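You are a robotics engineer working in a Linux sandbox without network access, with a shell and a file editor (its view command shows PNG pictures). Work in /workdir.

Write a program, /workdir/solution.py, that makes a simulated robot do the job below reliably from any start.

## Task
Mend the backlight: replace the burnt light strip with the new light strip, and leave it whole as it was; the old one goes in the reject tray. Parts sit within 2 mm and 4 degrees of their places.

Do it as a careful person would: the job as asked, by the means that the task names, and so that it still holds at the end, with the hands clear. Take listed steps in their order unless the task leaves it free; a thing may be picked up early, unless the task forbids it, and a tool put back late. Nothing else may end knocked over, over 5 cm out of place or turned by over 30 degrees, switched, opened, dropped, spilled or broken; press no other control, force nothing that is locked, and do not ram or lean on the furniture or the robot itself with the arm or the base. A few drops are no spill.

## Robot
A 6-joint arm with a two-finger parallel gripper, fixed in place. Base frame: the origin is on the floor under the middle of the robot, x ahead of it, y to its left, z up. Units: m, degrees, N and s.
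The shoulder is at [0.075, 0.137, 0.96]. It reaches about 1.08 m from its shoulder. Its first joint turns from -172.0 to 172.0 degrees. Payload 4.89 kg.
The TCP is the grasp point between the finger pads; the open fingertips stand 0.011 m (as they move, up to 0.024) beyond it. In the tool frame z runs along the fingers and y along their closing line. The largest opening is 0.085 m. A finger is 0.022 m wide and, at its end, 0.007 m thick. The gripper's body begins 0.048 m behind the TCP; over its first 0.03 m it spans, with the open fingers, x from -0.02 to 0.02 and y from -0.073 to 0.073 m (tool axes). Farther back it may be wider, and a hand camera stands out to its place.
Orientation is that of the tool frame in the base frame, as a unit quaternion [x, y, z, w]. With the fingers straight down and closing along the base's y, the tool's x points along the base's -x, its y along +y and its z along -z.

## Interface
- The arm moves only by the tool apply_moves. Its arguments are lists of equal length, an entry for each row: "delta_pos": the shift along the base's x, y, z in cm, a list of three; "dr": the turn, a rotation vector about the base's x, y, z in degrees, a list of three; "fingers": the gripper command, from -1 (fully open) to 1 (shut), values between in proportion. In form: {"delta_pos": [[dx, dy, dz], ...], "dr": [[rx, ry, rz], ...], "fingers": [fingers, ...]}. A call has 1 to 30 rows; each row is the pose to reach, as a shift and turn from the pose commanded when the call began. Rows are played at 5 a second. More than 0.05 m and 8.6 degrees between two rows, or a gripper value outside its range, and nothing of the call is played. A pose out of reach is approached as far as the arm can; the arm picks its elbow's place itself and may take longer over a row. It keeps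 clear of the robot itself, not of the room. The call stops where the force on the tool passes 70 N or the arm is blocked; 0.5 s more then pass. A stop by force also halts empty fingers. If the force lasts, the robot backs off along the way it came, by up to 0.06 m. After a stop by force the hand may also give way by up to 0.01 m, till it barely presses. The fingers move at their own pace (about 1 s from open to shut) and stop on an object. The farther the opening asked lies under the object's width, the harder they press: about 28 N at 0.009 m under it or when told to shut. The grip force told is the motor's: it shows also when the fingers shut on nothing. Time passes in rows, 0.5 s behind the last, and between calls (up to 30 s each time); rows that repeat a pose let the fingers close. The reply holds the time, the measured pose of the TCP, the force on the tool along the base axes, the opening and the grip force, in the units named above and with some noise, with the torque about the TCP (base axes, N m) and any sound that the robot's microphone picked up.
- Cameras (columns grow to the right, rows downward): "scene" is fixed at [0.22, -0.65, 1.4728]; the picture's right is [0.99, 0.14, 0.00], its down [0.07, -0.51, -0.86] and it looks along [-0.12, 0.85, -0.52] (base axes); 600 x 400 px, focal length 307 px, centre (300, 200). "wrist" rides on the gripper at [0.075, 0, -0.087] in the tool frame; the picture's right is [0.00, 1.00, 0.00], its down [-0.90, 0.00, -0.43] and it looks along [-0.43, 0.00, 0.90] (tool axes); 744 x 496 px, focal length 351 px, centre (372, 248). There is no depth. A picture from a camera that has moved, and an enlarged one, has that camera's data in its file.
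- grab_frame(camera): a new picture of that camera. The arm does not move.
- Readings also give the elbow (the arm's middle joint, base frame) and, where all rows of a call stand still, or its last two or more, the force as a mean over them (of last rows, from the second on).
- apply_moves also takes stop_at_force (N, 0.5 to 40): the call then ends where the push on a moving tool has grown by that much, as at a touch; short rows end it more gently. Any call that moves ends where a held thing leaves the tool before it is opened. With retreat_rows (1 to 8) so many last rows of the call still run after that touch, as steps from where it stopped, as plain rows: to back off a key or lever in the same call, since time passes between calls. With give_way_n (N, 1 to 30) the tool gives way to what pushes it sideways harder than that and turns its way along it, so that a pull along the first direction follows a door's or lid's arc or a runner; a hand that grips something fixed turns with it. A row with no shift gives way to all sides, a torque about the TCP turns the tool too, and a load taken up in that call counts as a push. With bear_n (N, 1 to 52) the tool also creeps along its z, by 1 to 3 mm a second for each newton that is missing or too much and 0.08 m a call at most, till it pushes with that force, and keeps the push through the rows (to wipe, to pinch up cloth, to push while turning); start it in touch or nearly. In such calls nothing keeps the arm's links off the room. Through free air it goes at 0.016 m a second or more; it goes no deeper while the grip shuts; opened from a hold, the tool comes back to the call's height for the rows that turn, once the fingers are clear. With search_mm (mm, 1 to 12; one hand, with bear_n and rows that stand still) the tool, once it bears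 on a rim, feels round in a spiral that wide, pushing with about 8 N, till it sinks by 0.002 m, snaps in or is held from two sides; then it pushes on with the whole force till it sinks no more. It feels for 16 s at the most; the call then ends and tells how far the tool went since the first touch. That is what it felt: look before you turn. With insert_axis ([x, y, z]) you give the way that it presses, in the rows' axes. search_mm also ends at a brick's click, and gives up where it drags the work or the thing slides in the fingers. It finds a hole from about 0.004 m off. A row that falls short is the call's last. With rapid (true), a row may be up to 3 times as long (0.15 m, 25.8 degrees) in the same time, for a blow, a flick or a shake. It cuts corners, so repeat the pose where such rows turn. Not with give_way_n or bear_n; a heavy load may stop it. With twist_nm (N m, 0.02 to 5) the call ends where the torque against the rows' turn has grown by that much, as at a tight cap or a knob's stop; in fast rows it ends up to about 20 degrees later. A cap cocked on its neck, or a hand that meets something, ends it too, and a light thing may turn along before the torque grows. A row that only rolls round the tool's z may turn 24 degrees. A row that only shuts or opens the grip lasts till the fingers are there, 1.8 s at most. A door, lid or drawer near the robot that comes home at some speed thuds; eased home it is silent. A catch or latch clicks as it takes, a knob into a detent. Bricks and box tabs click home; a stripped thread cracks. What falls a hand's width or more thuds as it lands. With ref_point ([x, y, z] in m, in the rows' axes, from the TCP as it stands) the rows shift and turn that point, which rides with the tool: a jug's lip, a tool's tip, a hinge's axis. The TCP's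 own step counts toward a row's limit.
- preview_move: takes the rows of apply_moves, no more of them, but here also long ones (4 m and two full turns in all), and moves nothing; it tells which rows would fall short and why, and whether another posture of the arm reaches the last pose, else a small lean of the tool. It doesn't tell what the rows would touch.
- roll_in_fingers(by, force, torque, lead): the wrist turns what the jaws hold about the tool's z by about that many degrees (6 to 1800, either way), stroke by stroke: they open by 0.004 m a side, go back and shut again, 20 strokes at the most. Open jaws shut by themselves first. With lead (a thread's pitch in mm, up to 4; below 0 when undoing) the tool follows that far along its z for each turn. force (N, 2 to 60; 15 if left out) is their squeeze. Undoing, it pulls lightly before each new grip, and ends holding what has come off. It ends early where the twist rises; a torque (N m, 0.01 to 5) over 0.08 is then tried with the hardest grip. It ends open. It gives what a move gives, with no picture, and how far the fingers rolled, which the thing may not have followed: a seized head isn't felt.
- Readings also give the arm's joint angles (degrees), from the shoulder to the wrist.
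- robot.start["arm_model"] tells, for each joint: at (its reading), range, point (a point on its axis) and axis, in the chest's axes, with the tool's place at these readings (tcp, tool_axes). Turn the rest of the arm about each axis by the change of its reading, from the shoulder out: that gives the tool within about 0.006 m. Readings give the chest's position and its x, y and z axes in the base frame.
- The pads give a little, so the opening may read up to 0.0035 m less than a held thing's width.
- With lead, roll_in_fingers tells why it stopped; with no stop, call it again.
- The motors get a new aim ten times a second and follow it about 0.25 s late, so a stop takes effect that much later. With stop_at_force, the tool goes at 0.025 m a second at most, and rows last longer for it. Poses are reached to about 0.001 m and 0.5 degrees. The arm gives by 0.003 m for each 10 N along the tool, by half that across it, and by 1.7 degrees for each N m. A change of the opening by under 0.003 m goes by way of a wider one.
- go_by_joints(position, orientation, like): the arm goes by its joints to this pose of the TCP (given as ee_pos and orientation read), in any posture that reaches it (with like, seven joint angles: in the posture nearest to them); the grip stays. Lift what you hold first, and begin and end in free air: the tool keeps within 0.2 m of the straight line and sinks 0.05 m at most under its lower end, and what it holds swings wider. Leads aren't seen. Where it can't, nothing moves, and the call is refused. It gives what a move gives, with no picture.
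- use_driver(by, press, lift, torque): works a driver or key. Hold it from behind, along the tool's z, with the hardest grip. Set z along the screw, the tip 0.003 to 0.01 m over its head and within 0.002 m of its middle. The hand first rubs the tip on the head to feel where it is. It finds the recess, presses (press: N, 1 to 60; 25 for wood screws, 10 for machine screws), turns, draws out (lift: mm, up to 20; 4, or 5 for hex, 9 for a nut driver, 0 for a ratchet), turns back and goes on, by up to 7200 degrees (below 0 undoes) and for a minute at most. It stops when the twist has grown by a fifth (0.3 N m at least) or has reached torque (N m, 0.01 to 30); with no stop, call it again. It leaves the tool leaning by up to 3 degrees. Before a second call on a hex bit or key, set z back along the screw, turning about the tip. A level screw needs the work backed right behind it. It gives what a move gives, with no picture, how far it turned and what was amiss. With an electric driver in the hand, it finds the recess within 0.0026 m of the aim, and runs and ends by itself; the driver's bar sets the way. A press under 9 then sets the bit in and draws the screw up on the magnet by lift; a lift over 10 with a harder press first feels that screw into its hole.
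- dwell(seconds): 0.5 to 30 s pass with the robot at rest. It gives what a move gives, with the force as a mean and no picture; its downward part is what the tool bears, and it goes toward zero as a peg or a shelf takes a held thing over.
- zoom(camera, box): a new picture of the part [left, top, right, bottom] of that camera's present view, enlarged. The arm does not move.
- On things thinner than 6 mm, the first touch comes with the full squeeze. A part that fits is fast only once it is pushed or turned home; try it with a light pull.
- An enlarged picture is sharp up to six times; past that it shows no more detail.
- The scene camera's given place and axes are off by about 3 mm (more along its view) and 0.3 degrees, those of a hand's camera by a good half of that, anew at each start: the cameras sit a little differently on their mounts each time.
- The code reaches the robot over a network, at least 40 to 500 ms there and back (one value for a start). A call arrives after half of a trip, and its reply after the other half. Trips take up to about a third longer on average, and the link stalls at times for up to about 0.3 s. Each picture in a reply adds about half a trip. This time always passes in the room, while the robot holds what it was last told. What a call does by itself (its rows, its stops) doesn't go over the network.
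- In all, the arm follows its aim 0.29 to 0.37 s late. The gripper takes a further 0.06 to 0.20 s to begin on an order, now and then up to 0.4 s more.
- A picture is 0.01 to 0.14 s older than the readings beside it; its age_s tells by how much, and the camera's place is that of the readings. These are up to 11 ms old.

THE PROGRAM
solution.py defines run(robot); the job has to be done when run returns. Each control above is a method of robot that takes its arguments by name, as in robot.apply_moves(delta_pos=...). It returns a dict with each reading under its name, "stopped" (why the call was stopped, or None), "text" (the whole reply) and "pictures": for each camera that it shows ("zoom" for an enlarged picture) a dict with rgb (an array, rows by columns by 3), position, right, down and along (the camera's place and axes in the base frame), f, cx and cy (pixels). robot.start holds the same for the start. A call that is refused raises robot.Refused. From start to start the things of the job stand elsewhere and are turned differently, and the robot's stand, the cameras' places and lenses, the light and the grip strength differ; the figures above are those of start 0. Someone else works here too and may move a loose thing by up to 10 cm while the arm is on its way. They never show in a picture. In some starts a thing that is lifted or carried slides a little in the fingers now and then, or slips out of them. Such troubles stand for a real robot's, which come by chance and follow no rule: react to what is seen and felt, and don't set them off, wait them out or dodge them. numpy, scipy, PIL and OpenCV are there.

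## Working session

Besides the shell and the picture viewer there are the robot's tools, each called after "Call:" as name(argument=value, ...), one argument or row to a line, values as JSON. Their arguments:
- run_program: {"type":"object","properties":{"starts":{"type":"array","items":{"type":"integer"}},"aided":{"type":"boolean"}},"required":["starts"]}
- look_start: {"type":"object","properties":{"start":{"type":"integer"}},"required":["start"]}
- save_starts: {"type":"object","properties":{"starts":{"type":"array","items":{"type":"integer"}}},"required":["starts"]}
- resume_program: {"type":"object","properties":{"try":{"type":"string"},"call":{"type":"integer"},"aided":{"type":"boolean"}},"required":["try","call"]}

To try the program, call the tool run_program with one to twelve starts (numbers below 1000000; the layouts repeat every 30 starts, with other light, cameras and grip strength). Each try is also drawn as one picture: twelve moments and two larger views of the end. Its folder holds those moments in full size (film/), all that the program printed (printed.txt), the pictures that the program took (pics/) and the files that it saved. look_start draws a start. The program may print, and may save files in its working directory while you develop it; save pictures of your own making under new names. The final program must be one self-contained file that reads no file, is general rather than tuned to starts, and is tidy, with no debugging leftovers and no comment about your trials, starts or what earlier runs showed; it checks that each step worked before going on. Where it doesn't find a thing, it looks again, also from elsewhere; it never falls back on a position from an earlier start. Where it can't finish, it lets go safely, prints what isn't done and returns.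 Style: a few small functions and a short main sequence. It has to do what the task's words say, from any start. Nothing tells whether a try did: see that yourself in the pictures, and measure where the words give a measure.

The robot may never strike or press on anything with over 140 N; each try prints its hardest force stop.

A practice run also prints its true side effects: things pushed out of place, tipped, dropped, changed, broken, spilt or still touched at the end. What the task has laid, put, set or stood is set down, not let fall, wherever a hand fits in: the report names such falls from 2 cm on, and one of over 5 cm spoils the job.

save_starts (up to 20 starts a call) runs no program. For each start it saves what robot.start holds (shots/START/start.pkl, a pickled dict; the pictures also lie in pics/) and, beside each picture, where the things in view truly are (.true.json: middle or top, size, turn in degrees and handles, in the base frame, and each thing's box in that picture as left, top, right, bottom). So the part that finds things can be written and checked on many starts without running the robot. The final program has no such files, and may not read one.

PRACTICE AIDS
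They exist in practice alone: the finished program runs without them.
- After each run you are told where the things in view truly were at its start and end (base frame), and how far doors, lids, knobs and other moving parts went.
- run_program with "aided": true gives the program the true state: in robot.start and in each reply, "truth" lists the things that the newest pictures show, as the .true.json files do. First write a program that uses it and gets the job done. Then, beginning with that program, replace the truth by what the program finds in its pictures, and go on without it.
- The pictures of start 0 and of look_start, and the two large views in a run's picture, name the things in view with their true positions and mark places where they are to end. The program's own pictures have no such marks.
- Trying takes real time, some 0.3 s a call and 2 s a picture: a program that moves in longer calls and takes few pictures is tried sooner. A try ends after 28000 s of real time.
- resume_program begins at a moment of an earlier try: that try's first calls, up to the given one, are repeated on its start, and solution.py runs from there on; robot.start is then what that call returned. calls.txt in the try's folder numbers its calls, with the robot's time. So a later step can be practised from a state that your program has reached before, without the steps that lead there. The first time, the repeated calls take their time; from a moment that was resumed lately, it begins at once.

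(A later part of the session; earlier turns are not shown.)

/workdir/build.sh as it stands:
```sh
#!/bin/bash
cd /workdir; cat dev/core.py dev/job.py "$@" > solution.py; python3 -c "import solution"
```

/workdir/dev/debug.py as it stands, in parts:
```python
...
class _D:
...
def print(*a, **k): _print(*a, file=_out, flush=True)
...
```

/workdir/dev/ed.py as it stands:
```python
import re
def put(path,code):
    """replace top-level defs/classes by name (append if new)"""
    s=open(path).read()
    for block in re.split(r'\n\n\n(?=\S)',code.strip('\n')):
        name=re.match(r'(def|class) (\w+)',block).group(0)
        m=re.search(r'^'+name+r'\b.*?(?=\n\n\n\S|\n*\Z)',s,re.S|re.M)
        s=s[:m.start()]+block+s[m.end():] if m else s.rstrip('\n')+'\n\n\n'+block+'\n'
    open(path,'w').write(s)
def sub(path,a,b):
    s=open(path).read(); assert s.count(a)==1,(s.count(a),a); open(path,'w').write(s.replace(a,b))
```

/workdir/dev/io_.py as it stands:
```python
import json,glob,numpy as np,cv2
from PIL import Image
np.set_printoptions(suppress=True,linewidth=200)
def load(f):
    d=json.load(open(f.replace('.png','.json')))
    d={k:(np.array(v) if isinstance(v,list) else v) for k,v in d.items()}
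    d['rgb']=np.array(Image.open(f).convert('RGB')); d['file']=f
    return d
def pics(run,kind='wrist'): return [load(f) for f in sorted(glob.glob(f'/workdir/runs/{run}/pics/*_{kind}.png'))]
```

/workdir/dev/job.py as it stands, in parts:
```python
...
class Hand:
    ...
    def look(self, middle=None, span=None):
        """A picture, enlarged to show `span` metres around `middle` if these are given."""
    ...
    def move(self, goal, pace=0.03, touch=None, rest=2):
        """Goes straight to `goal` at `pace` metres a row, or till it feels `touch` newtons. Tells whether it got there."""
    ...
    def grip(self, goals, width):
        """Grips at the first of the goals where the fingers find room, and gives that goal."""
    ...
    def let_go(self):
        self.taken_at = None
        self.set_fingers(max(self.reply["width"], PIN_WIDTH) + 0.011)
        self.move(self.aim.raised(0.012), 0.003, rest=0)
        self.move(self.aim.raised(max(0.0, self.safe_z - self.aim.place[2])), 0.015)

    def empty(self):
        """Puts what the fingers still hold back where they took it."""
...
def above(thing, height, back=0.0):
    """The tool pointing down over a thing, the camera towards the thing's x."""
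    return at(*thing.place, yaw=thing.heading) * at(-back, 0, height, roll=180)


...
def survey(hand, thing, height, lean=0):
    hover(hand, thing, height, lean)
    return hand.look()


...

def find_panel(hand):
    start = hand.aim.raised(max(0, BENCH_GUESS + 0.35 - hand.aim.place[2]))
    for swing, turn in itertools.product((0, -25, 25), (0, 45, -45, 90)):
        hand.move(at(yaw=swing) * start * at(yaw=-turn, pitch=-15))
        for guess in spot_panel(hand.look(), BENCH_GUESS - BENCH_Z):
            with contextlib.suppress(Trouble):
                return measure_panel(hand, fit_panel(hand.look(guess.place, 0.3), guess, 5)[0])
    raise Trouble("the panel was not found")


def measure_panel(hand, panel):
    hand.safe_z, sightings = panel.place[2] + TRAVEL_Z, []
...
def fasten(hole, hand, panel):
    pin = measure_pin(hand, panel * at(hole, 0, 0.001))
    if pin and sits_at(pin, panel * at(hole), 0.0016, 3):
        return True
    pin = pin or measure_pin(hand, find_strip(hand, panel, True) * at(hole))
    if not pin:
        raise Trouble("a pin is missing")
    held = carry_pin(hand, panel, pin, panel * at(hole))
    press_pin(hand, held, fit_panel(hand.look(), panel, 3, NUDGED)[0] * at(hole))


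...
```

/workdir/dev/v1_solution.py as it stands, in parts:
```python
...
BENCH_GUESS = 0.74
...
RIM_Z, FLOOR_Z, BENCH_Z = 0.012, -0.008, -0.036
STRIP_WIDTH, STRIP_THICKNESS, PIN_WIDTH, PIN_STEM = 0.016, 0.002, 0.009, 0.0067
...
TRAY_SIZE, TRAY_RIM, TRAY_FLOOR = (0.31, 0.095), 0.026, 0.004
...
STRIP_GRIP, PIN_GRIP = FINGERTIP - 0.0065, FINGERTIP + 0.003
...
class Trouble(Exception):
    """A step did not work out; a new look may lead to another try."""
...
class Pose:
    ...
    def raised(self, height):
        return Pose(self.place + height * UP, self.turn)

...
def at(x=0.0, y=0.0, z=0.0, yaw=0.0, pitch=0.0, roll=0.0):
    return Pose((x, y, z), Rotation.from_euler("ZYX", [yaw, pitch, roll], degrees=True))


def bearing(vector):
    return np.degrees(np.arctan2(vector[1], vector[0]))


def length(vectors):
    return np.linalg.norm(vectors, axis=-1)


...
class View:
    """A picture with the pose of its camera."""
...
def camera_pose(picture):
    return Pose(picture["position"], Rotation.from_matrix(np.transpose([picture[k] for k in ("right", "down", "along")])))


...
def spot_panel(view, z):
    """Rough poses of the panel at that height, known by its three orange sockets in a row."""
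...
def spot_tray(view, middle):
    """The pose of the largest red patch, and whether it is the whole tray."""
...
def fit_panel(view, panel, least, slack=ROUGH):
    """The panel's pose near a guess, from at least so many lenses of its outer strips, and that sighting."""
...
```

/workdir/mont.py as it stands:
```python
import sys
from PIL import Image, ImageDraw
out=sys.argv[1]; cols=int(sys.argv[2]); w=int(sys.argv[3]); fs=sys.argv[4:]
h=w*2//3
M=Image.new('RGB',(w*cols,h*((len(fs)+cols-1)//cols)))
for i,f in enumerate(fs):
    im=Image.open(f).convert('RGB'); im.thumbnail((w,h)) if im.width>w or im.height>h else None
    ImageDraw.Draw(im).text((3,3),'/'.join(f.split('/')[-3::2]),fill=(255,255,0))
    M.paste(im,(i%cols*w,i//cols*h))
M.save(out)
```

View /tmp/a.png

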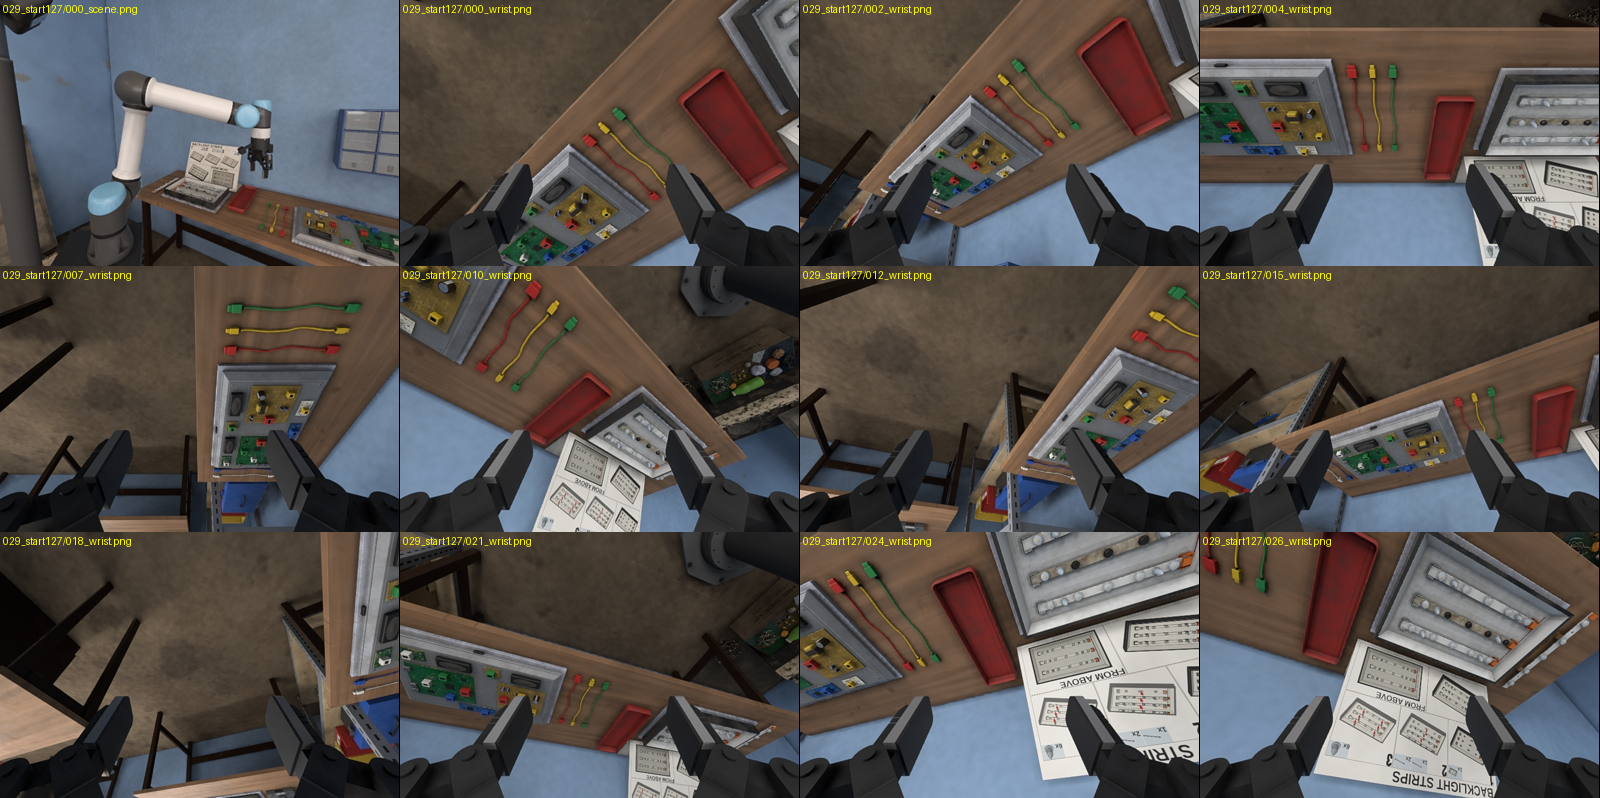

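```bash
cd /workdir && ls shots | tr '\n' ' '; cat > /tmp/t.py <<'E'
exec(open('/workdir/dev/rp.py').read())
import pickle
for s in sorted(map(int,__import__('os').listdir('/workdir/shots'))):
    st=pickle.load(open(f'/workdir/shots/{s}/start.pkl','rb')); p=st['pictures']['scene']
    v=View(p,camera_pose(p),Pose())
    T=[t for f in glob.glob(f'/workdir/shots/{s}/pics/*.true.json') for t in (lambda j: j if isinstance(j,list) else j.get('things',j))(json.load(open(f)))]
    tr=[t.get('centre',t.get('top')) for t in T if 'tray' in t['name']][:1]; pa=[t.get('centre') for t in T if 'burnt' in t['name']][:1]
    tray,whole=spot_tray(v,np.r_[st['ee_pos'][:2],BENCH_GUESS+TRAY_RIM])
    print(s,np.round(st['ee_pos'],2),round(bearing(st['ee_pos'])),'panel',pa and round(bearing(pa[0])),'tray',tr and round(bearing(tr[0])),'seen',tray and (round(bearing(tray.place)),round(length(tray.place[:2]-tr[0][:2])*1e3)),whole, 'cam',np.round(p['position'],2))
E
python3 /tmp/t.py
```

```text
0 1 10 11 12 13 14 15 16 17 18 19 2 20 21 22 23 24 25 26 27 28 29 3 4 5 6 7 8 9 0 [0.55 0.08 1.09] 8 panel 49 tray 28 seen (28, 5) False cam [ 0.22 -0.65  1.47]
1 [0.58 0.14 1.09] 13 panel 45 tray 24 seen (23, 17) False cam [ 0.4  -0.65  1.47]
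2 [0.13 0.42 1.03] 72 panel 45 tray 24 seen (19, 162) False cam [ 0.4  -0.65  1.47]
3 [0.57 0.18 1.02] 17 panel 36 tray 13 seen (13, 19) False cam [ 0.4  -0.5   1.31]
4 [0.26 0.55 1.06] 65 panel 45 tray 23 seen (21, 74) False cam [ 0.22 -0.5   1.31]
5 [0.38 0.25 1.02] 33 panel 41 tray 18 seen (18, 18) False cam [ 0.05 -0.5   1.31]
6 [ 0.56 -0.06  1.1 ] -6 panel 41 tray 23 seen (24, 15) False cam [0.22 0.5  1.31]
7 [0.38 0.25 1.02] 33 panel 41 tray 21 seen (19, 51) True cam [ 0.05 -0.5   1.31]
8 [0.11 0.46 1.04] 76 panel 49 tray 27 seen (23, 176) False cam [ 0.22 -0.5   1.31]
9 [0.3  0.48 1.02] 58 panel 45 tray 26 seen (24, 96) False cam [ 0.05 -0.5   1.47]
10 [0.4  0.32 1.03] 38 panel 45 tray 21 seen (20, 20) False cam [ 0.4  -0.65  1.31]
11 [0.45 0.37 1.07] 39 panel 41 tray 21 seen (21, 12) False cam [0.05 0.5  1.31]
12 [0.53 0.2  1.05] 21 panel 45 tray 20 seen (21, 20) False cam [0.22 0.65 1.47]
13 [0.58 0.07 1.08] 7 panel 45 tray 21 seen (20, 14) False cam [ 0.4  -0.65  1.47]
14 [ 0.61 -0.04  1.01] -3 panel 41 tray 21 seen (21, 16) False cam [0.22 0.5  1.31]
15 [0.36 0.26 1.09] 36 panel 45 tray 21 seen (20, 15) False cam [ 0.05 -0.65  1.47]
16 [0.2  0.48 1.08] 67 panel 49 tray 27 seen (23, 153) False cam [ 0.22 -0.5   1.31]
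17 [0.54 0.36 1.09] 34 panel 41 tray 24 seen (24, 26) False cam [ 0.22 -0.65  1.31]
18 [0.2  0.45 0.99] 66 panel 41 tray 21 seen (16, 139) False cam [ 0.05 -0.65  1.31]
19 [0.19 0.6  1.  ] 72 panel 49 tray 27 seen (25, 71) False cam [ 0.05 -0.65  1.31]
20 [0.56 0.02 1.09] 2 panel 41 tray 20 seen (19, 20) False cam [ 0.4  -0.65  1.31]
21 [0.52 0.08 1.08] 9 panel 41 tray 21 seen (20, 21) False cam [ 0.22 -0.5   1.31]
22 [0.26 0.37 1.04] 54 panel 49 tray 25 seen (24, 32) True cam [ 0.22 -0.5   1.31]
23 [0.39 0.24 1.09] 31 panel 42 tray 23 seen (20, 61) False cam [ 0.4  -0.65  1.31]
24 [ 0.56 -0.03  1.07] -4 panel 36 tray 15 seen (14, 7) False cam [ 0.4  -0.5   1.47]
25 [0.   0.52 1.04] 90 panel 52 tray 31 seen None False cam [0.4  0.65 1.47]
26 [0.46 0.32 1.09] 35 panel 37 tray 17 seen (15, 43) True cam [ 0.22 -0.65  1.31]
27 [0.64 0.05 1.04] 4 panel 45 tray 22 seen (23, 14) False cam [0.22 0.65 1.47]
28 [0.22 0.48 1.  ] 66 panel 45 tray 24 seen (20, 141) False cam [ 0.4  -0.65  1.31]
29 [0.25 0.37 1.07] 56 panel 42 tray 22 seen (19, 143) False cam [ 0.4  -0.65  1.31]
```

```bash
cd /workdir && for r in runs/02[0-9]_* ; do [ -f $r/dbg.txt ] && grep -B1 "fasten True" $r/dbg.txt | grep measure_pin | sed -e 's/.*measure_pin //' | awk -v r=${r##*start} '{printf "%s:%s ", r, $1}' | sed -e 's/h-\?[0-9.]*//g'; done; echo; echo; for r in runs/02[0-9]_* ; do [ -f $r/dbg.txt ] && grep -B1 "lay_in_new_strip True" $r/dbg.txt | grep measure_strip | sed -e 's/.*measure_strip //' | awk -v r=${r##*start} '{printf "%s:%s ", r, $1}'; done
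```

```text
2:(82.4,-0.2,0.1)t1.7(1.1,-1.3) 2:(-82.6,-0.2,-0.1)t0.6 24:(82.6,0.3,-0.2)t1.1 24:(-82.4,0.1,0.1)t0.8 7:(82.5,0.1,0.3)t0.3 7:(-82.6,0.2,0.0)t1.5 9:(82.3,-0.0,-0.7)t0.6 9:(-82.5,0.2,-0.2)t0.8 25:(82.2,-0.2,-0.6)t0.1 25:(-82.8,-0.1,-0.4)t0.6 26:(82.5,0.1,0.3)t1.0 26:(-82.6,0.0,-0.8)t0.5 27:(82.1,0.4,-0.9)t0.3 27:(-82.7,0.5,0.1)t0.5 28:(82.4,0.2,-0.3)t0.5 28:(-82.6,-0.5,-0.2)t1.1 29:(82.4,-0.5,0.8)t0.9 29:(-82.6,-0.0,0.4)t1.0 30:(82.5,0.0,0.2)t0.9 30:(-82.5,0.2,-0.2)t0.2 32:(82.6,-0.2,0.5)t0.7 32:(-82.6,0.2,0.3)t1.0 33:(82.3,-0.2,-0.2)t0.4 33:(-82.6,-0.3,0.0)t0.4 34:(82.6,-0.1,0.1)t0.8 34:(-82.3,-0.1,0.6)t0.5 35:(82.2,-0.3,-0.8)t0.8 35:(-82.6,0.0,-0.0)t0.5 36:(82.7,-0.2,0.5)t0.7 36:(-82.5,-0.3,0.3)t0.8 31:(82.4,0.0,0.0)t2.3(1.8,-1.4) 31:(-82.5,-0.1,0.2)t0.8 37:(75.5,-0.2,0.5)t0.2 37:(-89.8,1.8,-0.2)t0.6 42:(82.6,0.2,-0.3)t0.3 42:(-82.6,-0.1,-0.4)t0.8 114:(82.6,0.1,-0.0)t0.4 114:(-82.5,-0.0,-0.3)t0.4 116:(82.3,-0.2,-0.7)t0.7 116:(-82.4,-0.3,0.8)t1.1 117:(82.5,-0.2,0.2)t0.4 117:(-82.5,-0.1,0.0)t0.5 118:(82.5,0.1,-0.1)t0.7 118:(-82.6,-0.0,-0.0)t0.8 119:(82.4,-0.2,0.3)t1.4 119:(-82.5,0.1,-0.1)t1.1 120:(82.5,-0.1,-0.3)t0.3 120:(-82.4,-0.3,0.4)t0.5 121:(82.3,-0.1,-0.0)t0.6 121:(-82.4,-0.1,0.4)t0.3 122:(82.6,-0.0,0.6)t1.0 122:(-82.8,-0.2,-0.3)t0.4 123:(82.4,0.7,0.7)t0.5 123:(-82.8,0.1,-0.4)t0.3 124:(82.4,0.1,0.1)t0.7 124:(-82.6,-0.2,-0.3)t0.6 125:(82.2,0.3,-0.5)t1.0 125:(-82.9,0.1,-0.2)t0.2 126:(82.7,0.3,0.1)t0.6 126:(-82.5,-0.4,0.1)t0.8 127:(82.5,-0.1,-0.3)t0.4 127:(-82.4,0.1,-0.3)t0.4 

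2:(0.3,-0.4,-0.2)h0.1t0.1 24:(-0.4,0.5,0.0)h0.1t0.0 7:(-0.3,0.3,0.0)h0.1t0.0 9:(-0.2,0.4,-0.1)h0.1t0.1 25:(-0.4,0.2,-0.1)h0.1t0.1 26:(-0.3,-0.4,0.0)h0.0t0.0 27:(-0.7,0.9,-0.0)h-0.1t0.1 28:(-0.2,0.3,0.4)h0.2t0.1 29:(-0.3,-0.1,0.3)h0.1t0.0 30:(0.1,-0.4,-0.1)h-0.1t0.1 32:(0.3,0.1,0.1)h0.1t0.1 33:(-0.4,-0.5,0.2)h0.1t0.1 34:(0.3,-0.4,0.1)h0.0t0.0 35:(-0.1,-0.3,0.0)h-0.1t0.1 36:(0.3,-0.2,0.3)h0.1t0.1 31:(-0.1,0.3,-0.1)h-0.1t0.1 37:(-7.6,1.2,-0.2)h-0.7t0.1 38:(0.0,-0.0,-0.4)h0.2t0.1 42:(0.3,-0.1,0.0)h-0.0t0.1 114:(0.4,0.3,0.1)h0.0t0.2 116:(-0.3,-0.4,0.2)h0.1t0.1 117:(-0.5,0.2,0.3)h0.1t0.0 118:(0.4,-0.1,0.3)h0.0t0.1 119:(0.0,-0.2,-0.1)h-0.1t0.1 120:(0.3,0.0,-0.2)h-0.2t0.1 121:(0.5,-0.1,0.0)h0.2t0.1 122:(0.3,-0.4,0.1)h-0.1t0.0 123:(-0.2,0.5,-0.1)h0.2t0.1 124:(-0.5,-0.1,0.3)h0.1t0.1 125:(0.0,0.7,0.0)h0.1t0.0 126:(-0.2,0.0,0.3)h-0.0t0.1 127:(0.0,-0.0,-0.2)h0.1t0.0 
```

```bash
cd /workdir && python3 - <<'E'
import sys; sys.path.insert(0,'dev')
from ed import *
J='dev/job.py'
put(J,'''def find_panel(hand):
    """Swings the hand camera over the bench, first where the scene camera shows the reject tray."""
    start, scene = hand.aim.raised(max(0, BENCH_GUESS + 0.35 - hand.aim.place[2])), hand.reply["pictures"]["scene"]
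    tray, _ = spot_tray(View(scene, Pose(), camera_pose(scene)), np.r_[start.place[:2], BENCH_GUESS])
    towards = bearing((tray or start).place) - bearing(start.place)
    for swing, turn in itertools.product((0, 25, -25), (0, 45, -45, 90)):
        hand.move(at(yaw=towards + swing) * start * at(yaw=-turn, pitch=-15))
        for guess in spot_panel(hand.look(), BENCH_GUESS - BENCH_Z):
            with contextlib.suppress(Trouble):
                return measure_panel(hand, fit_panel(hand.look(guess.place, 0.3), guess, 5)[0])
    raise Trouble("the panel was not found")''')
sub(J,"0.0016, 3):","0.0016, 2.5):")
E
cat > dev/cfg.py <<'E'

MODES=['new']; DROPS={}
_cs2 = carry_strip
def carry_strip(hand, panel, strip, goal):
    try: return _cs2(hand, panel, strip, goal)
    except Trouble:
        if goal is not panel: raise
        hand.empty()
        print('RESUME', _D.n)
        survey(hand, panel * at(0.15, yaw=90), 0.3)
        raise SystemError('stop')
def unsnap_pin(hand, seat):
    hand.grip([above(seat, PIN_GRIP)], PIN_WIDTH)
    gripped = hand.aim
    hand.move(gripped.raised(0.011), 0.001)
    hand.move(gripped.raised(0.003), 0.001)
    hand.let_go()
E
./build.sh dev/debug.py dev/cfg.py
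```

```text
(no output)
```

Call:
run_program(
  starts=[44,45,46,48,49,50,54,55,57,58,62,68],
  aided=true,
)

```text
start 44: the program ran to its end; ended at 207 s after 98 calls; force stops 0; side effects: none; picture: runs/030_start44/film.png
truly, at the start (base frame, m): light strip middle [0.548, 0.477, 0.779], turned -45.0 degrees; new light strip middle [0.41, 0.7, 0.757], turned 45.0 degrees; light strip middle [0.633, 0.562, 0.779], turned -45.0 degrees; support pin middle [0.606, 0.419, 0.783], turned -45.0 degrees; support pin middle [0.649, 0.461, 0.783], turned -45.0 degrees; support pin middle [0.691, 0.504, 0.783], turned -45.0 degrees; burnt light strip middle [0.59, 0.52, 0.779], turned -45.0 degrees; reject tray top [0.815, 0.311, 0.744], turned -56.0 degrees
truly, at the end (base frame, m): light strip middle [0.548, 0.477, 0.779], turned -45.0 degrees; new light strip middle [0.536, 0.574, 0.788], turned -17.0 degrees; light strip middle [0.632, 0.562, 0.779], turned -45.0 degrees; support pin middle [0.489, 0.535, 0.783], turned -45.0 degrees; support pin middle [0.606, 0.419, 0.783], turned -45.0 degrees; support pin middle [0.555, 0.373, 0.796], turned 0.0 degrees; support pin middle [0.72, 0.373, 0.796], turned 0.0 degrees; support pin middle [0.574, 0.62, 0.783], turned -45.0 degrees; support pin middle [0.691, 0.504, 0.783], turned -45.0 degrees; burnt light strip middle [0.638, 0.373, 0.793], turned 0.0 degrees; reject tray top [0.815, 0.311, 0.744], turned -56.0 degrees; backlight panel middle [0.59, 0.52, 0.769], turned -45.0 degrees; leaflet middle [0.75, 0.679, 0.883], turned -45.0 degrees

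start 45: the program ran to its end; ended at 206 s after 102 calls; force stops 0; side effects: none; picture: runs/030_start45/film.png
truly, at the start (base frame, m): light strip middle [0.442, 0.442, 0.779], turned -45.0 degrees; new light strip middle [0.304, 0.665, 0.757], turned 45.0 degrees; light strip middle [0.527, 0.527, 0.779], turned -45.0 degrees; support pin middle [0.384, 0.5, 0.783], turned -45.0 degrees; support pin middle [0.5, 0.384, 0.783], turned -45.0 degrees; support pin middle [0.426, 0.543, 0.783], turned -45.0 degrees; support pin middle [0.543, 0.426, 0.783], turned -45.0 degrees; support pin middle [0.468, 0.585, 0.783], turned -45.0 degrees; support pin middle [0.585, 0.469, 0.783], turned -45.0 degrees; burnt light strip middle [0.484, 0.484, 0.779], turned -45.0 degrees; reject tray top [0.734, 0.281, 0.744], turned -39.0 degrees; backlight panel middle [0.484, 0.484, 0.769], turned -45.0 degrees; leaflet middle [0.627, 0.67, 0.883], turned -44.0 degrees
truly, at the end (base frame, m): light strip middle [0.442, 0.442, 0.779], turned -45.0 degrees; new light strip middle [0.319, 0.652, 0.753], turned 35.0 degrees; light strip middle [0.527, 0.527, 0.779], turned -45.0 degrees; support pin middle [0.384, 0.5, 0.783], turned -45.0 degrees; support pin middle [0.5, 0.384, 0.783], turned -45.0 degrees; support pin middle [0.449, 0.339, 0.796], turned 0.0 degrees; support pin middle [0.614, 0.338, 0.796], turned 0.0 degrees; support pin middle [0.468, 0.585, 0.783], turned -45.0 degrees; support pin middle [0.585, 0.469, 0.783], turned -45.0 degrees; burnt light strip middle [0.531, 0.339, 0.793], turned 0.0 degrees; reject tray top [0.734, 0.281, 0.744], turned -39.0 degrees; backlight panel middle [0.484, 0.484, 0.769], turned -45.0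 degrees; leaflet middle [0.627, 0.67, 0.883], turned -44.0 degrees

start 46: the program ran to its end; ended at 184 s after 104 calls; force stops 0; side effects: none; picture: runs/030_start46/film.png
truly, at the start (base frame, m): light strip middle [0.477, 0.548, 0.779], turned -45.0 degrees; new light strip middle [0.339, 0.771, 0.757], turned 45.0 degrees; light strip middle [0.562, 0.633, 0.779], turned -45.0 degrees; support pin middle [0.419, 0.606, 0.783], turned -45.0 degrees; support pin middle [0.536, 0.49, 0.783], turned -45.0 degrees; support pin middle [0.461, 0.649, 0.783], turned -45.0 degrees; support pin middle [0.578, 0.532, 0.783], turned -45.0 degrees; support pin middle [0.504, 0.691, 0.783], turned -45.0 degrees; support pin middle [0.62, 0.575, 0.783], turned -45.0 degrees; burnt light strip middle [0.52, 0.59, 0.779], turned -45.0 degrees; reject tray top [0.771, 0.396, 0.744], turned -34.0 degrees; backlight panel middle [0.52, 0.59, 0.769], turned -45.0 degrees
truly, at the end (base frame, m): light strip middle [0.477, 0.548, 0.779], turned -45.0 degrees; new light strip middle [0.367, 0.743, 0.745], turned 39.0 degrees; light strip middle [0.562, 0.633, 0.779], turned -45.0 degrees; support pin middle [0.419, 0.606, 0.783], turned -45.0 degrees; support pin middle [0.536, 0.49, 0.783], turned -45.0 degrees; support pin middle [0.484, 0.444, 0.796], turned 2.0 degrees; support pin middle [0.649, 0.443, 0.796], turned 0.0 degrees; support pin middle [0.504, 0.691, 0.783], turned -45.0 degrees; support pin middle [0.62, 0.575, 0.783], turned -45.0 degrees; burnt light strip middle [0.566, 0.443, 0.793], turned 0.0 degrees; reject tray top [0.771, 0.396, 0.744], turned -34.0 degrees; backlight panel middle [0.52, 0.59, 0.769], turned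 -45.0 degrees; leaflet middle [0.678, 0.759, 0.883], turned -46.0 degrees

start 48: the program ran to its end; ended at 184 s after 96 calls; force stops 0; side effects: none; picture: runs/030_start48/film.png
truly, at the start (base frame, m): light strip middle [0.477, 0.407, 0.779], turned -45.0 degrees; new light strip middle [0.339, 0.629, 0.757], turned 45.0 degrees; light strip middle [0.562, 0.491, 0.779], turned -45.0 degrees; support pin middle [0.419, 0.465, 0.783], turned -45.0 degrees; support pin middle [0.461, 0.507, 0.783], turned -45.0 degrees; support pin middle [0.504, 0.55, 0.783], turned -45.0 degrees; burnt light strip middle [0.52, 0.449, 0.779], turned -45.0 degrees; reject tray top [0.772, 0.297, 0.744], turned -44.0 degrees
truly, at the end (base frame, m): light strip middle [0.477, 0.407, 0.779], turned -45.0 degrees; new light strip middle [0.374, 0.611, 0.745], turned 42.0 degrees; light strip middle [0.562, 0.491, 0.779], turned -45.0 degrees; support pin middle [0.419, 0.465, 0.783], turned -45.0 degrees; support pin middle [0.536, 0.348, 0.783], turned -45.0 degrees; support pin middle [0.484, 0.303, 0.796], turned 0.0 degrees; support pin middle [0.649, 0.303, 0.796], turned 0.0 degrees; support pin middle [0.504, 0.55, 0.783], turned -45.0 degrees; support pin middle [0.62, 0.433, 0.783], turned -45.0 degrees; burnt light strip middle [0.566, 0.303, 0.793], turned 0.0 degrees; reject tray top [0.772, 0.297, 0.744], turned -44.0 degrees; backlight panel middle [0.52, 0.449, 0.769], turned -45.0 degrees; leaflet middle [0.685, 0.614, 0.883], turned -45.0 degrees

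start 49: the program ran to its end; ended at 211 s after 102 calls; force stops 0; side effects: none; picture: runs/030_start49/film.png
truly, at the start (base frame, m): light strip middle [0.407, 0.477, 0.779], turned -45.0 degrees; new light strip middle [0.269, 0.7, 0.757], turned 45.0 degrees; light strip middle [0.491, 0.562, 0.779], turned -45.0 degrees; support pin middle [0.348, 0.536, 0.783], turned -45.0 degrees; support pin middle [0.465, 0.419, 0.783], turned -45.0 degrees; support pin middle [0.391, 0.578, 0.783], turned -45.0 degrees; support pin middle [0.507, 0.461, 0.783], turned -45.0 degrees; support pin middle [0.433, 0.62, 0.783], turned -45.0 degrees; burnt light strip middle [0.449, 0.52, 0.779], turned -45.0 degrees; reject tray top [0.678, 0.338, 0.744], turned -49.0 degrees; backlight panel middle [0.449, 0.52, 0.769], turned -45.0 degrees
truly, at the end (base frame, m): light strip middle [0.406, 0.477, 0.779], turned -45.0 degrees; new light strip middle [0.331, 0.637, 0.793], turned 13.0 degrees; light strip middle [0.491, 0.562, 0.779], turned -45.0 degrees; support pin middle [0.348, 0.536, 0.783], turned -45.0 degrees; support pin middle [0.465, 0.419, 0.783], turned -45.0 degrees; support pin middle [0.412, 0.372, 0.796], turned 0.0 degrees; support pin middle [0.577, 0.372, 0.796], turned 0.0 degrees; support pin middle [0.433, 0.62, 0.783], turned -45.0 degrees; support pin middle [0.55, 0.504, 0.783], turned -45.0 degrees; burnt light strip middle [0.495, 0.372, 0.793], turned 0.0 degrees; reject tray top [0.678, 0.338, 0.744], turned -49.0 degrees; backlight panel middle [0.449, 0.52, 0.769], turned -45.0 degrees; leaflet middle [0.612, 0.682, 0.883], turned -45.0 degrees

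start 50: the program ran to its end; ended at 170 s after 98 calls; force stops 0; side effects: none; picture: runs/030_start50/film.png
truly, at the start (base frame, m): light strip middle [0.548, 0.477, 0.779], turned -45.0 degrees; new light strip middle [0.41, 0.7, 0.757], turned 45.0 degrees; light strip middle [0.633, 0.562, 0.779], turned -45.0 degrees; support pin middle [0.49, 0.536, 0.783], turned -45.0 degrees; support pin middle [0.606, 0.419, 0.783], turned -45.0 degrees; support pin middle [0.532, 0.578, 0.783], turned -45.0 degrees; support pin middle [0.649, 0.461, 0.783], turned -45.0 degrees; support pin middle [0.575, 0.62, 0.783], turned -45.0 degrees; burnt light strip middle [0.59, 0.52, 0.779], turned -45.0 degrees; reject tray top [0.816, 0.294, 0.744], turned -36.0 degrees
truly, at the end (base frame, m): light strip middle [0.548, 0.477, 0.779], turned -45.0 degrees; new light strip middle [0.415, 0.696, 0.757], turned 42.0 degrees; light strip middle [0.633, 0.562, 0.779], turned -45.0 degrees; support pin middle [0.49, 0.536, 0.783], turned -45.0 degrees; support pin middle [0.606, 0.419, 0.783], turned -45.0 degrees; support pin middle [0.554, 0.374, 0.796], turned -1.0 degrees; support pin middle [0.719, 0.374, 0.796], turned 0.0 degrees; support pin middle [0.575, 0.62, 0.783], turned -45.0 degrees; support pin middle [0.691, 0.504, 0.783], turned -45.0 degrees; burnt light strip middle [0.637, 0.374, 0.793], turned 0.0 degrees; reject tray top [0.816, 0.294, 0.744], turned -36.0 degrees; backlight panel middle [0.59, 0.52, 0.769], turned -45.0 degrees; leaflet middle [0.756, 0.685, 0.883], turned -45.0 degrees

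start 54: the program ran to its end; ended at 198 s after 98 calls; force stops 0; side effects: none; picture: runs/030_start54/film.png
truly, at the start (base frame, m): light strip middle [0.477, 0.336, 0.779], turned -45.0 degrees; new light strip middle [0.339, 0.559, 0.757], turned 45.0 degrees; light strip middle [0.562, 0.421, 0.779], turned -45.0 degrees; support pin middle [0.419, 0.394, 0.783], turned -45.0 degrees; support pin middle [0.536, 0.278, 0.783], turned -45.0 degrees; support pin middle [0.461, 0.437, 0.783], turned -45.0 degrees; support pin middle [0.578, 0.32, 0.783], turned -45.0 degrees; support pin middle [0.504, 0.479, 0.783], turned -45.0 degrees; support pin middle [0.62, 0.362, 0.783], turned -45.0 degrees; burnt light strip middle [0.52, 0.378, 0.779], turned -45.0 degrees; reject tray top [0.789, 0.211, 0.744], turned -34.0 degrees; backlight panel middle [0.52, 0.378, 0.769], turned -45.0 degrees; leaflet middle [0.675, 0.538, 0.883], turned -46.0 degrees; reject tray middle [0.789, 0.211, 0.753], turned -34.0 degrees
truly, at the end (base frame, m): light strip middle [0.477, 0.335, 0.779], turned -45.0 degrees; new light strip middle [0.374, 0.54, 0.745], turned 39.0 degrees; light strip middle [0.562, 0.42, 0.779], turned -45.0 degrees; support pin middle [0.419, 0.394, 0.783], turned -45.0 degrees; support pin middle [0.536, 0.277, 0.783], turned -45.0 degrees; support pin middle [0.484, 0.232, 0.796], turned 0.0 degrees; support pin middle [0.649, 0.231, 0.796], turned 0.0 degrees; support pin middle [0.503, 0.479, 0.783], turned -45.0 degrees; support pin middle [0.62, 0.362, 0.783], turned -45.0 degrees; burnt light strip middle [0.567, 0.232, 0.793], turned 0.0 degrees; reject tray top [0.789, 0.211, 0.744], turned -34.0 degrees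; backlight panel middle [0.519, 0.378, 0.769], turned -45.0 degrees; leaflet middle [0.675, 0.538, 0.883], turned -46.0 degrees

start 55: the program ran to its end; ended at 169 s after 98 calls; force stops 0; side effects: none; picture: runs/030_start55/film.png
truly, at the start (base frame, m): light strip middle [0.477, 0.619, 0.779], turned -45.0 degrees; new light strip middle [0.339, 0.842, 0.757], turned 45.0 degrees; light strip middle [0.562, 0.704, 0.779], turned -45.0 degrees; support pin middle [0.419, 0.677, 0.783], turned -45.0 degrees; support pin middle [0.461, 0.72, 0.783], turned -45.0 degrees; support pin middle [0.504, 0.762, 0.783], turned -45.0 degrees; burnt light strip middle [0.52, 0.661, 0.779], turned -45.0 degrees; reject tray top [0.737, 0.437, 0.744], turned -59.0 degrees
truly, at the end (base frame, m): light strip middle [0.477, 0.619, 0.779], turned -45.0 degrees; new light strip middle [0.457, 0.718, 0.788], turned -17.0 degrees; light strip middle [0.562, 0.704, 0.779], turned -45.0 degrees; support pin middle [0.419, 0.677, 0.783], turned -45.0 degrees; support pin middle [0.536, 0.561, 0.783], turned -45.0 degrees; support pin middle [0.483, 0.517, 0.796], turned 0.0 degrees; support pin middle [0.648, 0.515, 0.796], turned 0.0 degrees; support pin middle [0.504, 0.762, 0.783], turned -45.0 degrees; support pin middle [0.62, 0.645, 0.783], turned -45.0 degrees; burnt light strip middle [0.566, 0.516, 0.793], turned 0.0 degrees; reject tray top [0.737, 0.437, 0.744], turned -59.0 degrees; backlight panel middle [0.52, 0.661, 0.769], turned -45.0 degrees; leaflet middle [0.672, 0.838, 0.883], turned -44.0 degrees

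start 57: the program ran to its end; ended at 169 s after 96 calls; force stops 0; side effects: none; picture: runs/030_start57/film.png
truly, at the start (base frame, m): light strip middle [0.477, 0.477, 0.779], turned -45.0 degrees; new light strip middle [0.339, 0.7, 0.757], turned 45.0 degrees; light strip middle [0.562, 0.562, 0.779], turned -45.0 degrees; burnt light strip middle [0.52, 0.52, 0.779], turned -45.0 degrees; reject tray top [0.749, 0.309, 0.744], turned -59.0 degrees; green plug middle [0.741, 0.133, 0.745], turned -45.0 degrees; yellow plug middle [0.773, 0.101, 0.745], turned -45.0 degrees; red plug middle [0.805, 0.069, 0.745], turned -45.0 degrees
truly, at the end (base frame, m): light strip middle [0.477, 0.478, 0.779], turned -45.0 degrees; new light strip middle [0.396, 0.644, 0.793], turned 16.0 degrees; light strip middle [0.562, 0.562, 0.779], turned -45.0 degrees; support pin middle [0.419, 0.536, 0.783], turned -45.0 degrees; support pin middle [0.535, 0.419, 0.783], turned -45.0 degrees; support pin middle [0.484, 0.373, 0.796], turned 0.0 degrees; support pin middle [0.649, 0.373, 0.796], turned 0.0 degrees; support pin middle [0.503, 0.621, 0.783], turned -45.0 degrees; support pin middle [0.62, 0.504, 0.783], turned -45.0 degrees; burnt light strip middle [0.566, 0.373, 0.793], turned 0.0 degrees; reject tray top [0.749, 0.309, 0.744], turned -59.0 degrees; backlight panel middle [0.519, 0.52, 0.769], turned -45.0 degrees; leaflet middle [0.685, 0.685, 0.883], turned -45.0 degrees

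start 58: the program ran to its end; ended at 183 s after 98 calls; force stops 0; side effects: none; picture: runs/030_start58/film.png
truly, at the start (base frame, m): light strip middle [0.513, 0.513, 0.779], turned -45.0 degrees; new light strip middle [0.375, 0.735, 0.757], turned 45.0 degrees; light strip middle [0.598, 0.598, 0.779], turned -45.0 degrees; support pin middle [0.454, 0.571, 0.783], turned -45.0 degrees; support pin middle [0.571, 0.454, 0.783], turned -45.0 degrees; support pin middle [0.497, 0.613, 0.783], turned -45.0 degrees; support pin middle [0.613, 0.497, 0.783], turned -45.0 degrees; support pin middle [0.656, 0.539, 0.783], turned -45.0 degrees; burnt light strip middle [0.555, 0.555, 0.779], turned -45.0 degrees; reject tray top [0.779, 0.342, 0.744], turned -36.0 degrees; backlight panel middle [0.555, 0.555, 0.769], turned -45.0 degrees; green plug middle [0.776, 0.168, 0.745], turned -45.0 degrees; reject tray middle [0.779, 0.342, 0.753], turned -36.0 degrees
truly, at the end (base frame, m): light strip middle [0.513, 0.513, 0.779], turned -45.0 degrees; new light strip middle [0.396, 0.727, 0.748], turned 34.0 degrees; light strip middle [0.597, 0.597, 0.779], turned -45.0 degrees; support pin middle [0.454, 0.571, 0.783], turned -45.0 degrees; support pin middle [0.571, 0.454, 0.783], turned -45.0 degrees; support pin middle [0.52, 0.408, 0.796], turned 0.0 degrees; support pin middle [0.685, 0.408, 0.796], turned 0.0 degrees; support pin middle [0.539, 0.656, 0.783], turned -45.0 degrees; support pin middle [0.656, 0.539, 0.783], turned -45.0 degrees; burnt light strip middle [0.602, 0.408, 0.793], turned 0.0 degrees; reject tray top [0.779, 0.342, 0.744], turned -36.0 degrees; backlight panel middle [0.555, 0.555, 0.769], turned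 -45.0 degrees; leaflet middle [0.72, 0.72, 0.883], turned -45.0 degrees

start 62: the program ran to its end; ended at 197 s after 96 calls; force stops 0; side effects: none; picture: runs/030_start62/film.png
truly, at the start (base frame, m): light strip middle [0.477, 0.477, 0.779], turned -45.0 degrees; new light strip middle [0.339, 0.7, 0.757], turned 45.0 degrees; light strip middle [0.562, 0.562, 0.779], turned -45.0 degrees; support pin middle [0.419, 0.536, 0.783], turned -45.0 degrees; support pin middle [0.536, 0.419, 0.783], turned -45.0 degrees; support pin middle [0.461, 0.578, 0.783], turned -45.0 degrees; support pin middle [0.578, 0.461, 0.783], turned -45.0 degrees; support pin middle [0.504, 0.62, 0.783], turned -45.0 degrees; burnt light strip middle [0.52, 0.52, 0.779], turned -45.0 degrees; reject tray top [0.734, 0.323, 0.744], turned -42.0 degrees
truly, at the end (base frame, m): light strip middle [0.477, 0.477, 0.779], turned -45.0 degrees; new light strip middle [0.436, 0.601, 0.791], turned -4.0 degrees; light strip middle [0.562, 0.562, 0.779], turned -45.0 degrees; support pin middle [0.419, 0.536, 0.783], turned -45.0 degrees; support pin middle [0.535, 0.419, 0.783], turned -45.0 degrees; support pin middle [0.483, 0.375, 0.796], turned -9.0 degrees; support pin middle [0.649, 0.374, 0.796], turned 18.0 degrees; support pin middle [0.504, 0.62, 0.783], turned -45.0 degrees; support pin middle [0.62, 0.504, 0.783], turned -45.0 degrees; burnt light strip middle [0.566, 0.374, 0.793], turned 0.0 degrees; reject tray top [0.734, 0.323, 0.744], turned -42.0 degrees; backlight panel middle [0.52, 0.52, 0.769], turned -45.0 degrees; leaflet middle [0.662, 0.698, 0.883], turned -46.0 degrees

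start 68: the program ran to its end; ended at 175 s after 96 calls; force stops 0; side effects: none; picture: runs/030_start68/film.png
truly, at the start (base frame, m): light strip middle [0.477, 0.548, 0.779], turned -45.0 degrees; new light strip middle [0.339, 0.771, 0.757], turned 45.0 degrees; light strip middle [0.562, 0.633, 0.779], turned -45.0 degrees; burnt light strip middle [0.52, 0.591, 0.779], turned -45.0 degrees; reject tray top [0.735, 0.367, 0.744], turned -43.0 degrees; green plug middle [0.741, 0.204, 0.745], turned -45.0 degrees; yellow plug middle [0.773, 0.172, 0.745], turned -45.0 degrees; red plug middle [0.805, 0.14, 0.745], turned -45.0 degrees
truly, at the end (base frame, m): light strip middle [0.477, 0.547, 0.779], turned -45.0 degrees; new light strip middle [0.46, 0.645, 0.788], turned -17.0 degrees; light strip middle [0.562, 0.633, 0.779], turned -45.0 degrees; support pin middle [0.419, 0.606, 0.783], turned -45.0 degrees; support pin middle [0.536, 0.489, 0.783], turned -45.0 degrees; support pin middle [0.485, 0.444, 0.796], turned 4.0 degrees; support pin middle [0.65, 0.443, 0.796], turned -1.0 degrees; support pin middle [0.503, 0.691, 0.783], turned -45.0 degrees; support pin middle [0.62, 0.574, 0.783], turned -45.0 degrees; burnt light strip middle [0.567, 0.444, 0.793], turned 0.0 degrees; reject tray top [0.735, 0.367, 0.744], turned -43.0 degrees; backlight panel middle [0.52, 0.59, 0.769], turned -45.0 degrees; leaflet middle [0.685, 0.756, 0.883], turned -45.0 degrees
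```

```bash
cd /workdir && for r in $(ls -dv runs/030_*); do echo "$r $(grep measure_panel $r/dbg.txt | cut -d' ' -f1) $(grep RESUME $r/dbg.txt) $(grep END $r/dbg.txt | grep -o 'new[^ ]*')"; done; python3 mont.py /tmp/a.png 3 620 $(for r in $(ls -dv runs/030_*); do ls $r/pics/*.png | tail -1; done)
```

```text
runs/030_start44 #5-16 RESUME 95 new(76.8,-0.1,12.0)h28t3
runs/030_start45 #9-20 RESUME 99 new(235.4,-1.5,-23.5)h80t4
runs/030_start46 #11-22 RESUME 101 new(215.9,-0.1,-31.3)h84t0
runs/030_start48 #3-14 RESUME 93 new(217.5,-11.6,-31.6)h87t0
runs/030_start49 #9-20 RESUME 99 new(166.5,0.7,16.1)h58t0
runs/030_start50 #5-16 RESUME 95 new(248.7,-0.2,-19.2)h87t0
runs/030_start54 #5-16 RESUME 95 new(217.3,-11.4,-31.2)h84t0
runs/030_start55 #5-16 RESUME 95 new(84.3,4.2,11.8)h28t3
runs/030_start57 #3-14 RESUME 93 new(175.2,-0.5,16.7)h61t0
runs/030_start58 #5-16 RESUME 95 new(234.1,-9.1,-28.1)h79t179
runs/030_start62 #3-14 RESUME 93 new(116.8,1.7,14.7)h41t2
runs/030_start68 #3-14 RESUME 93 new(80.7,3.6,11.5)h28t3
```

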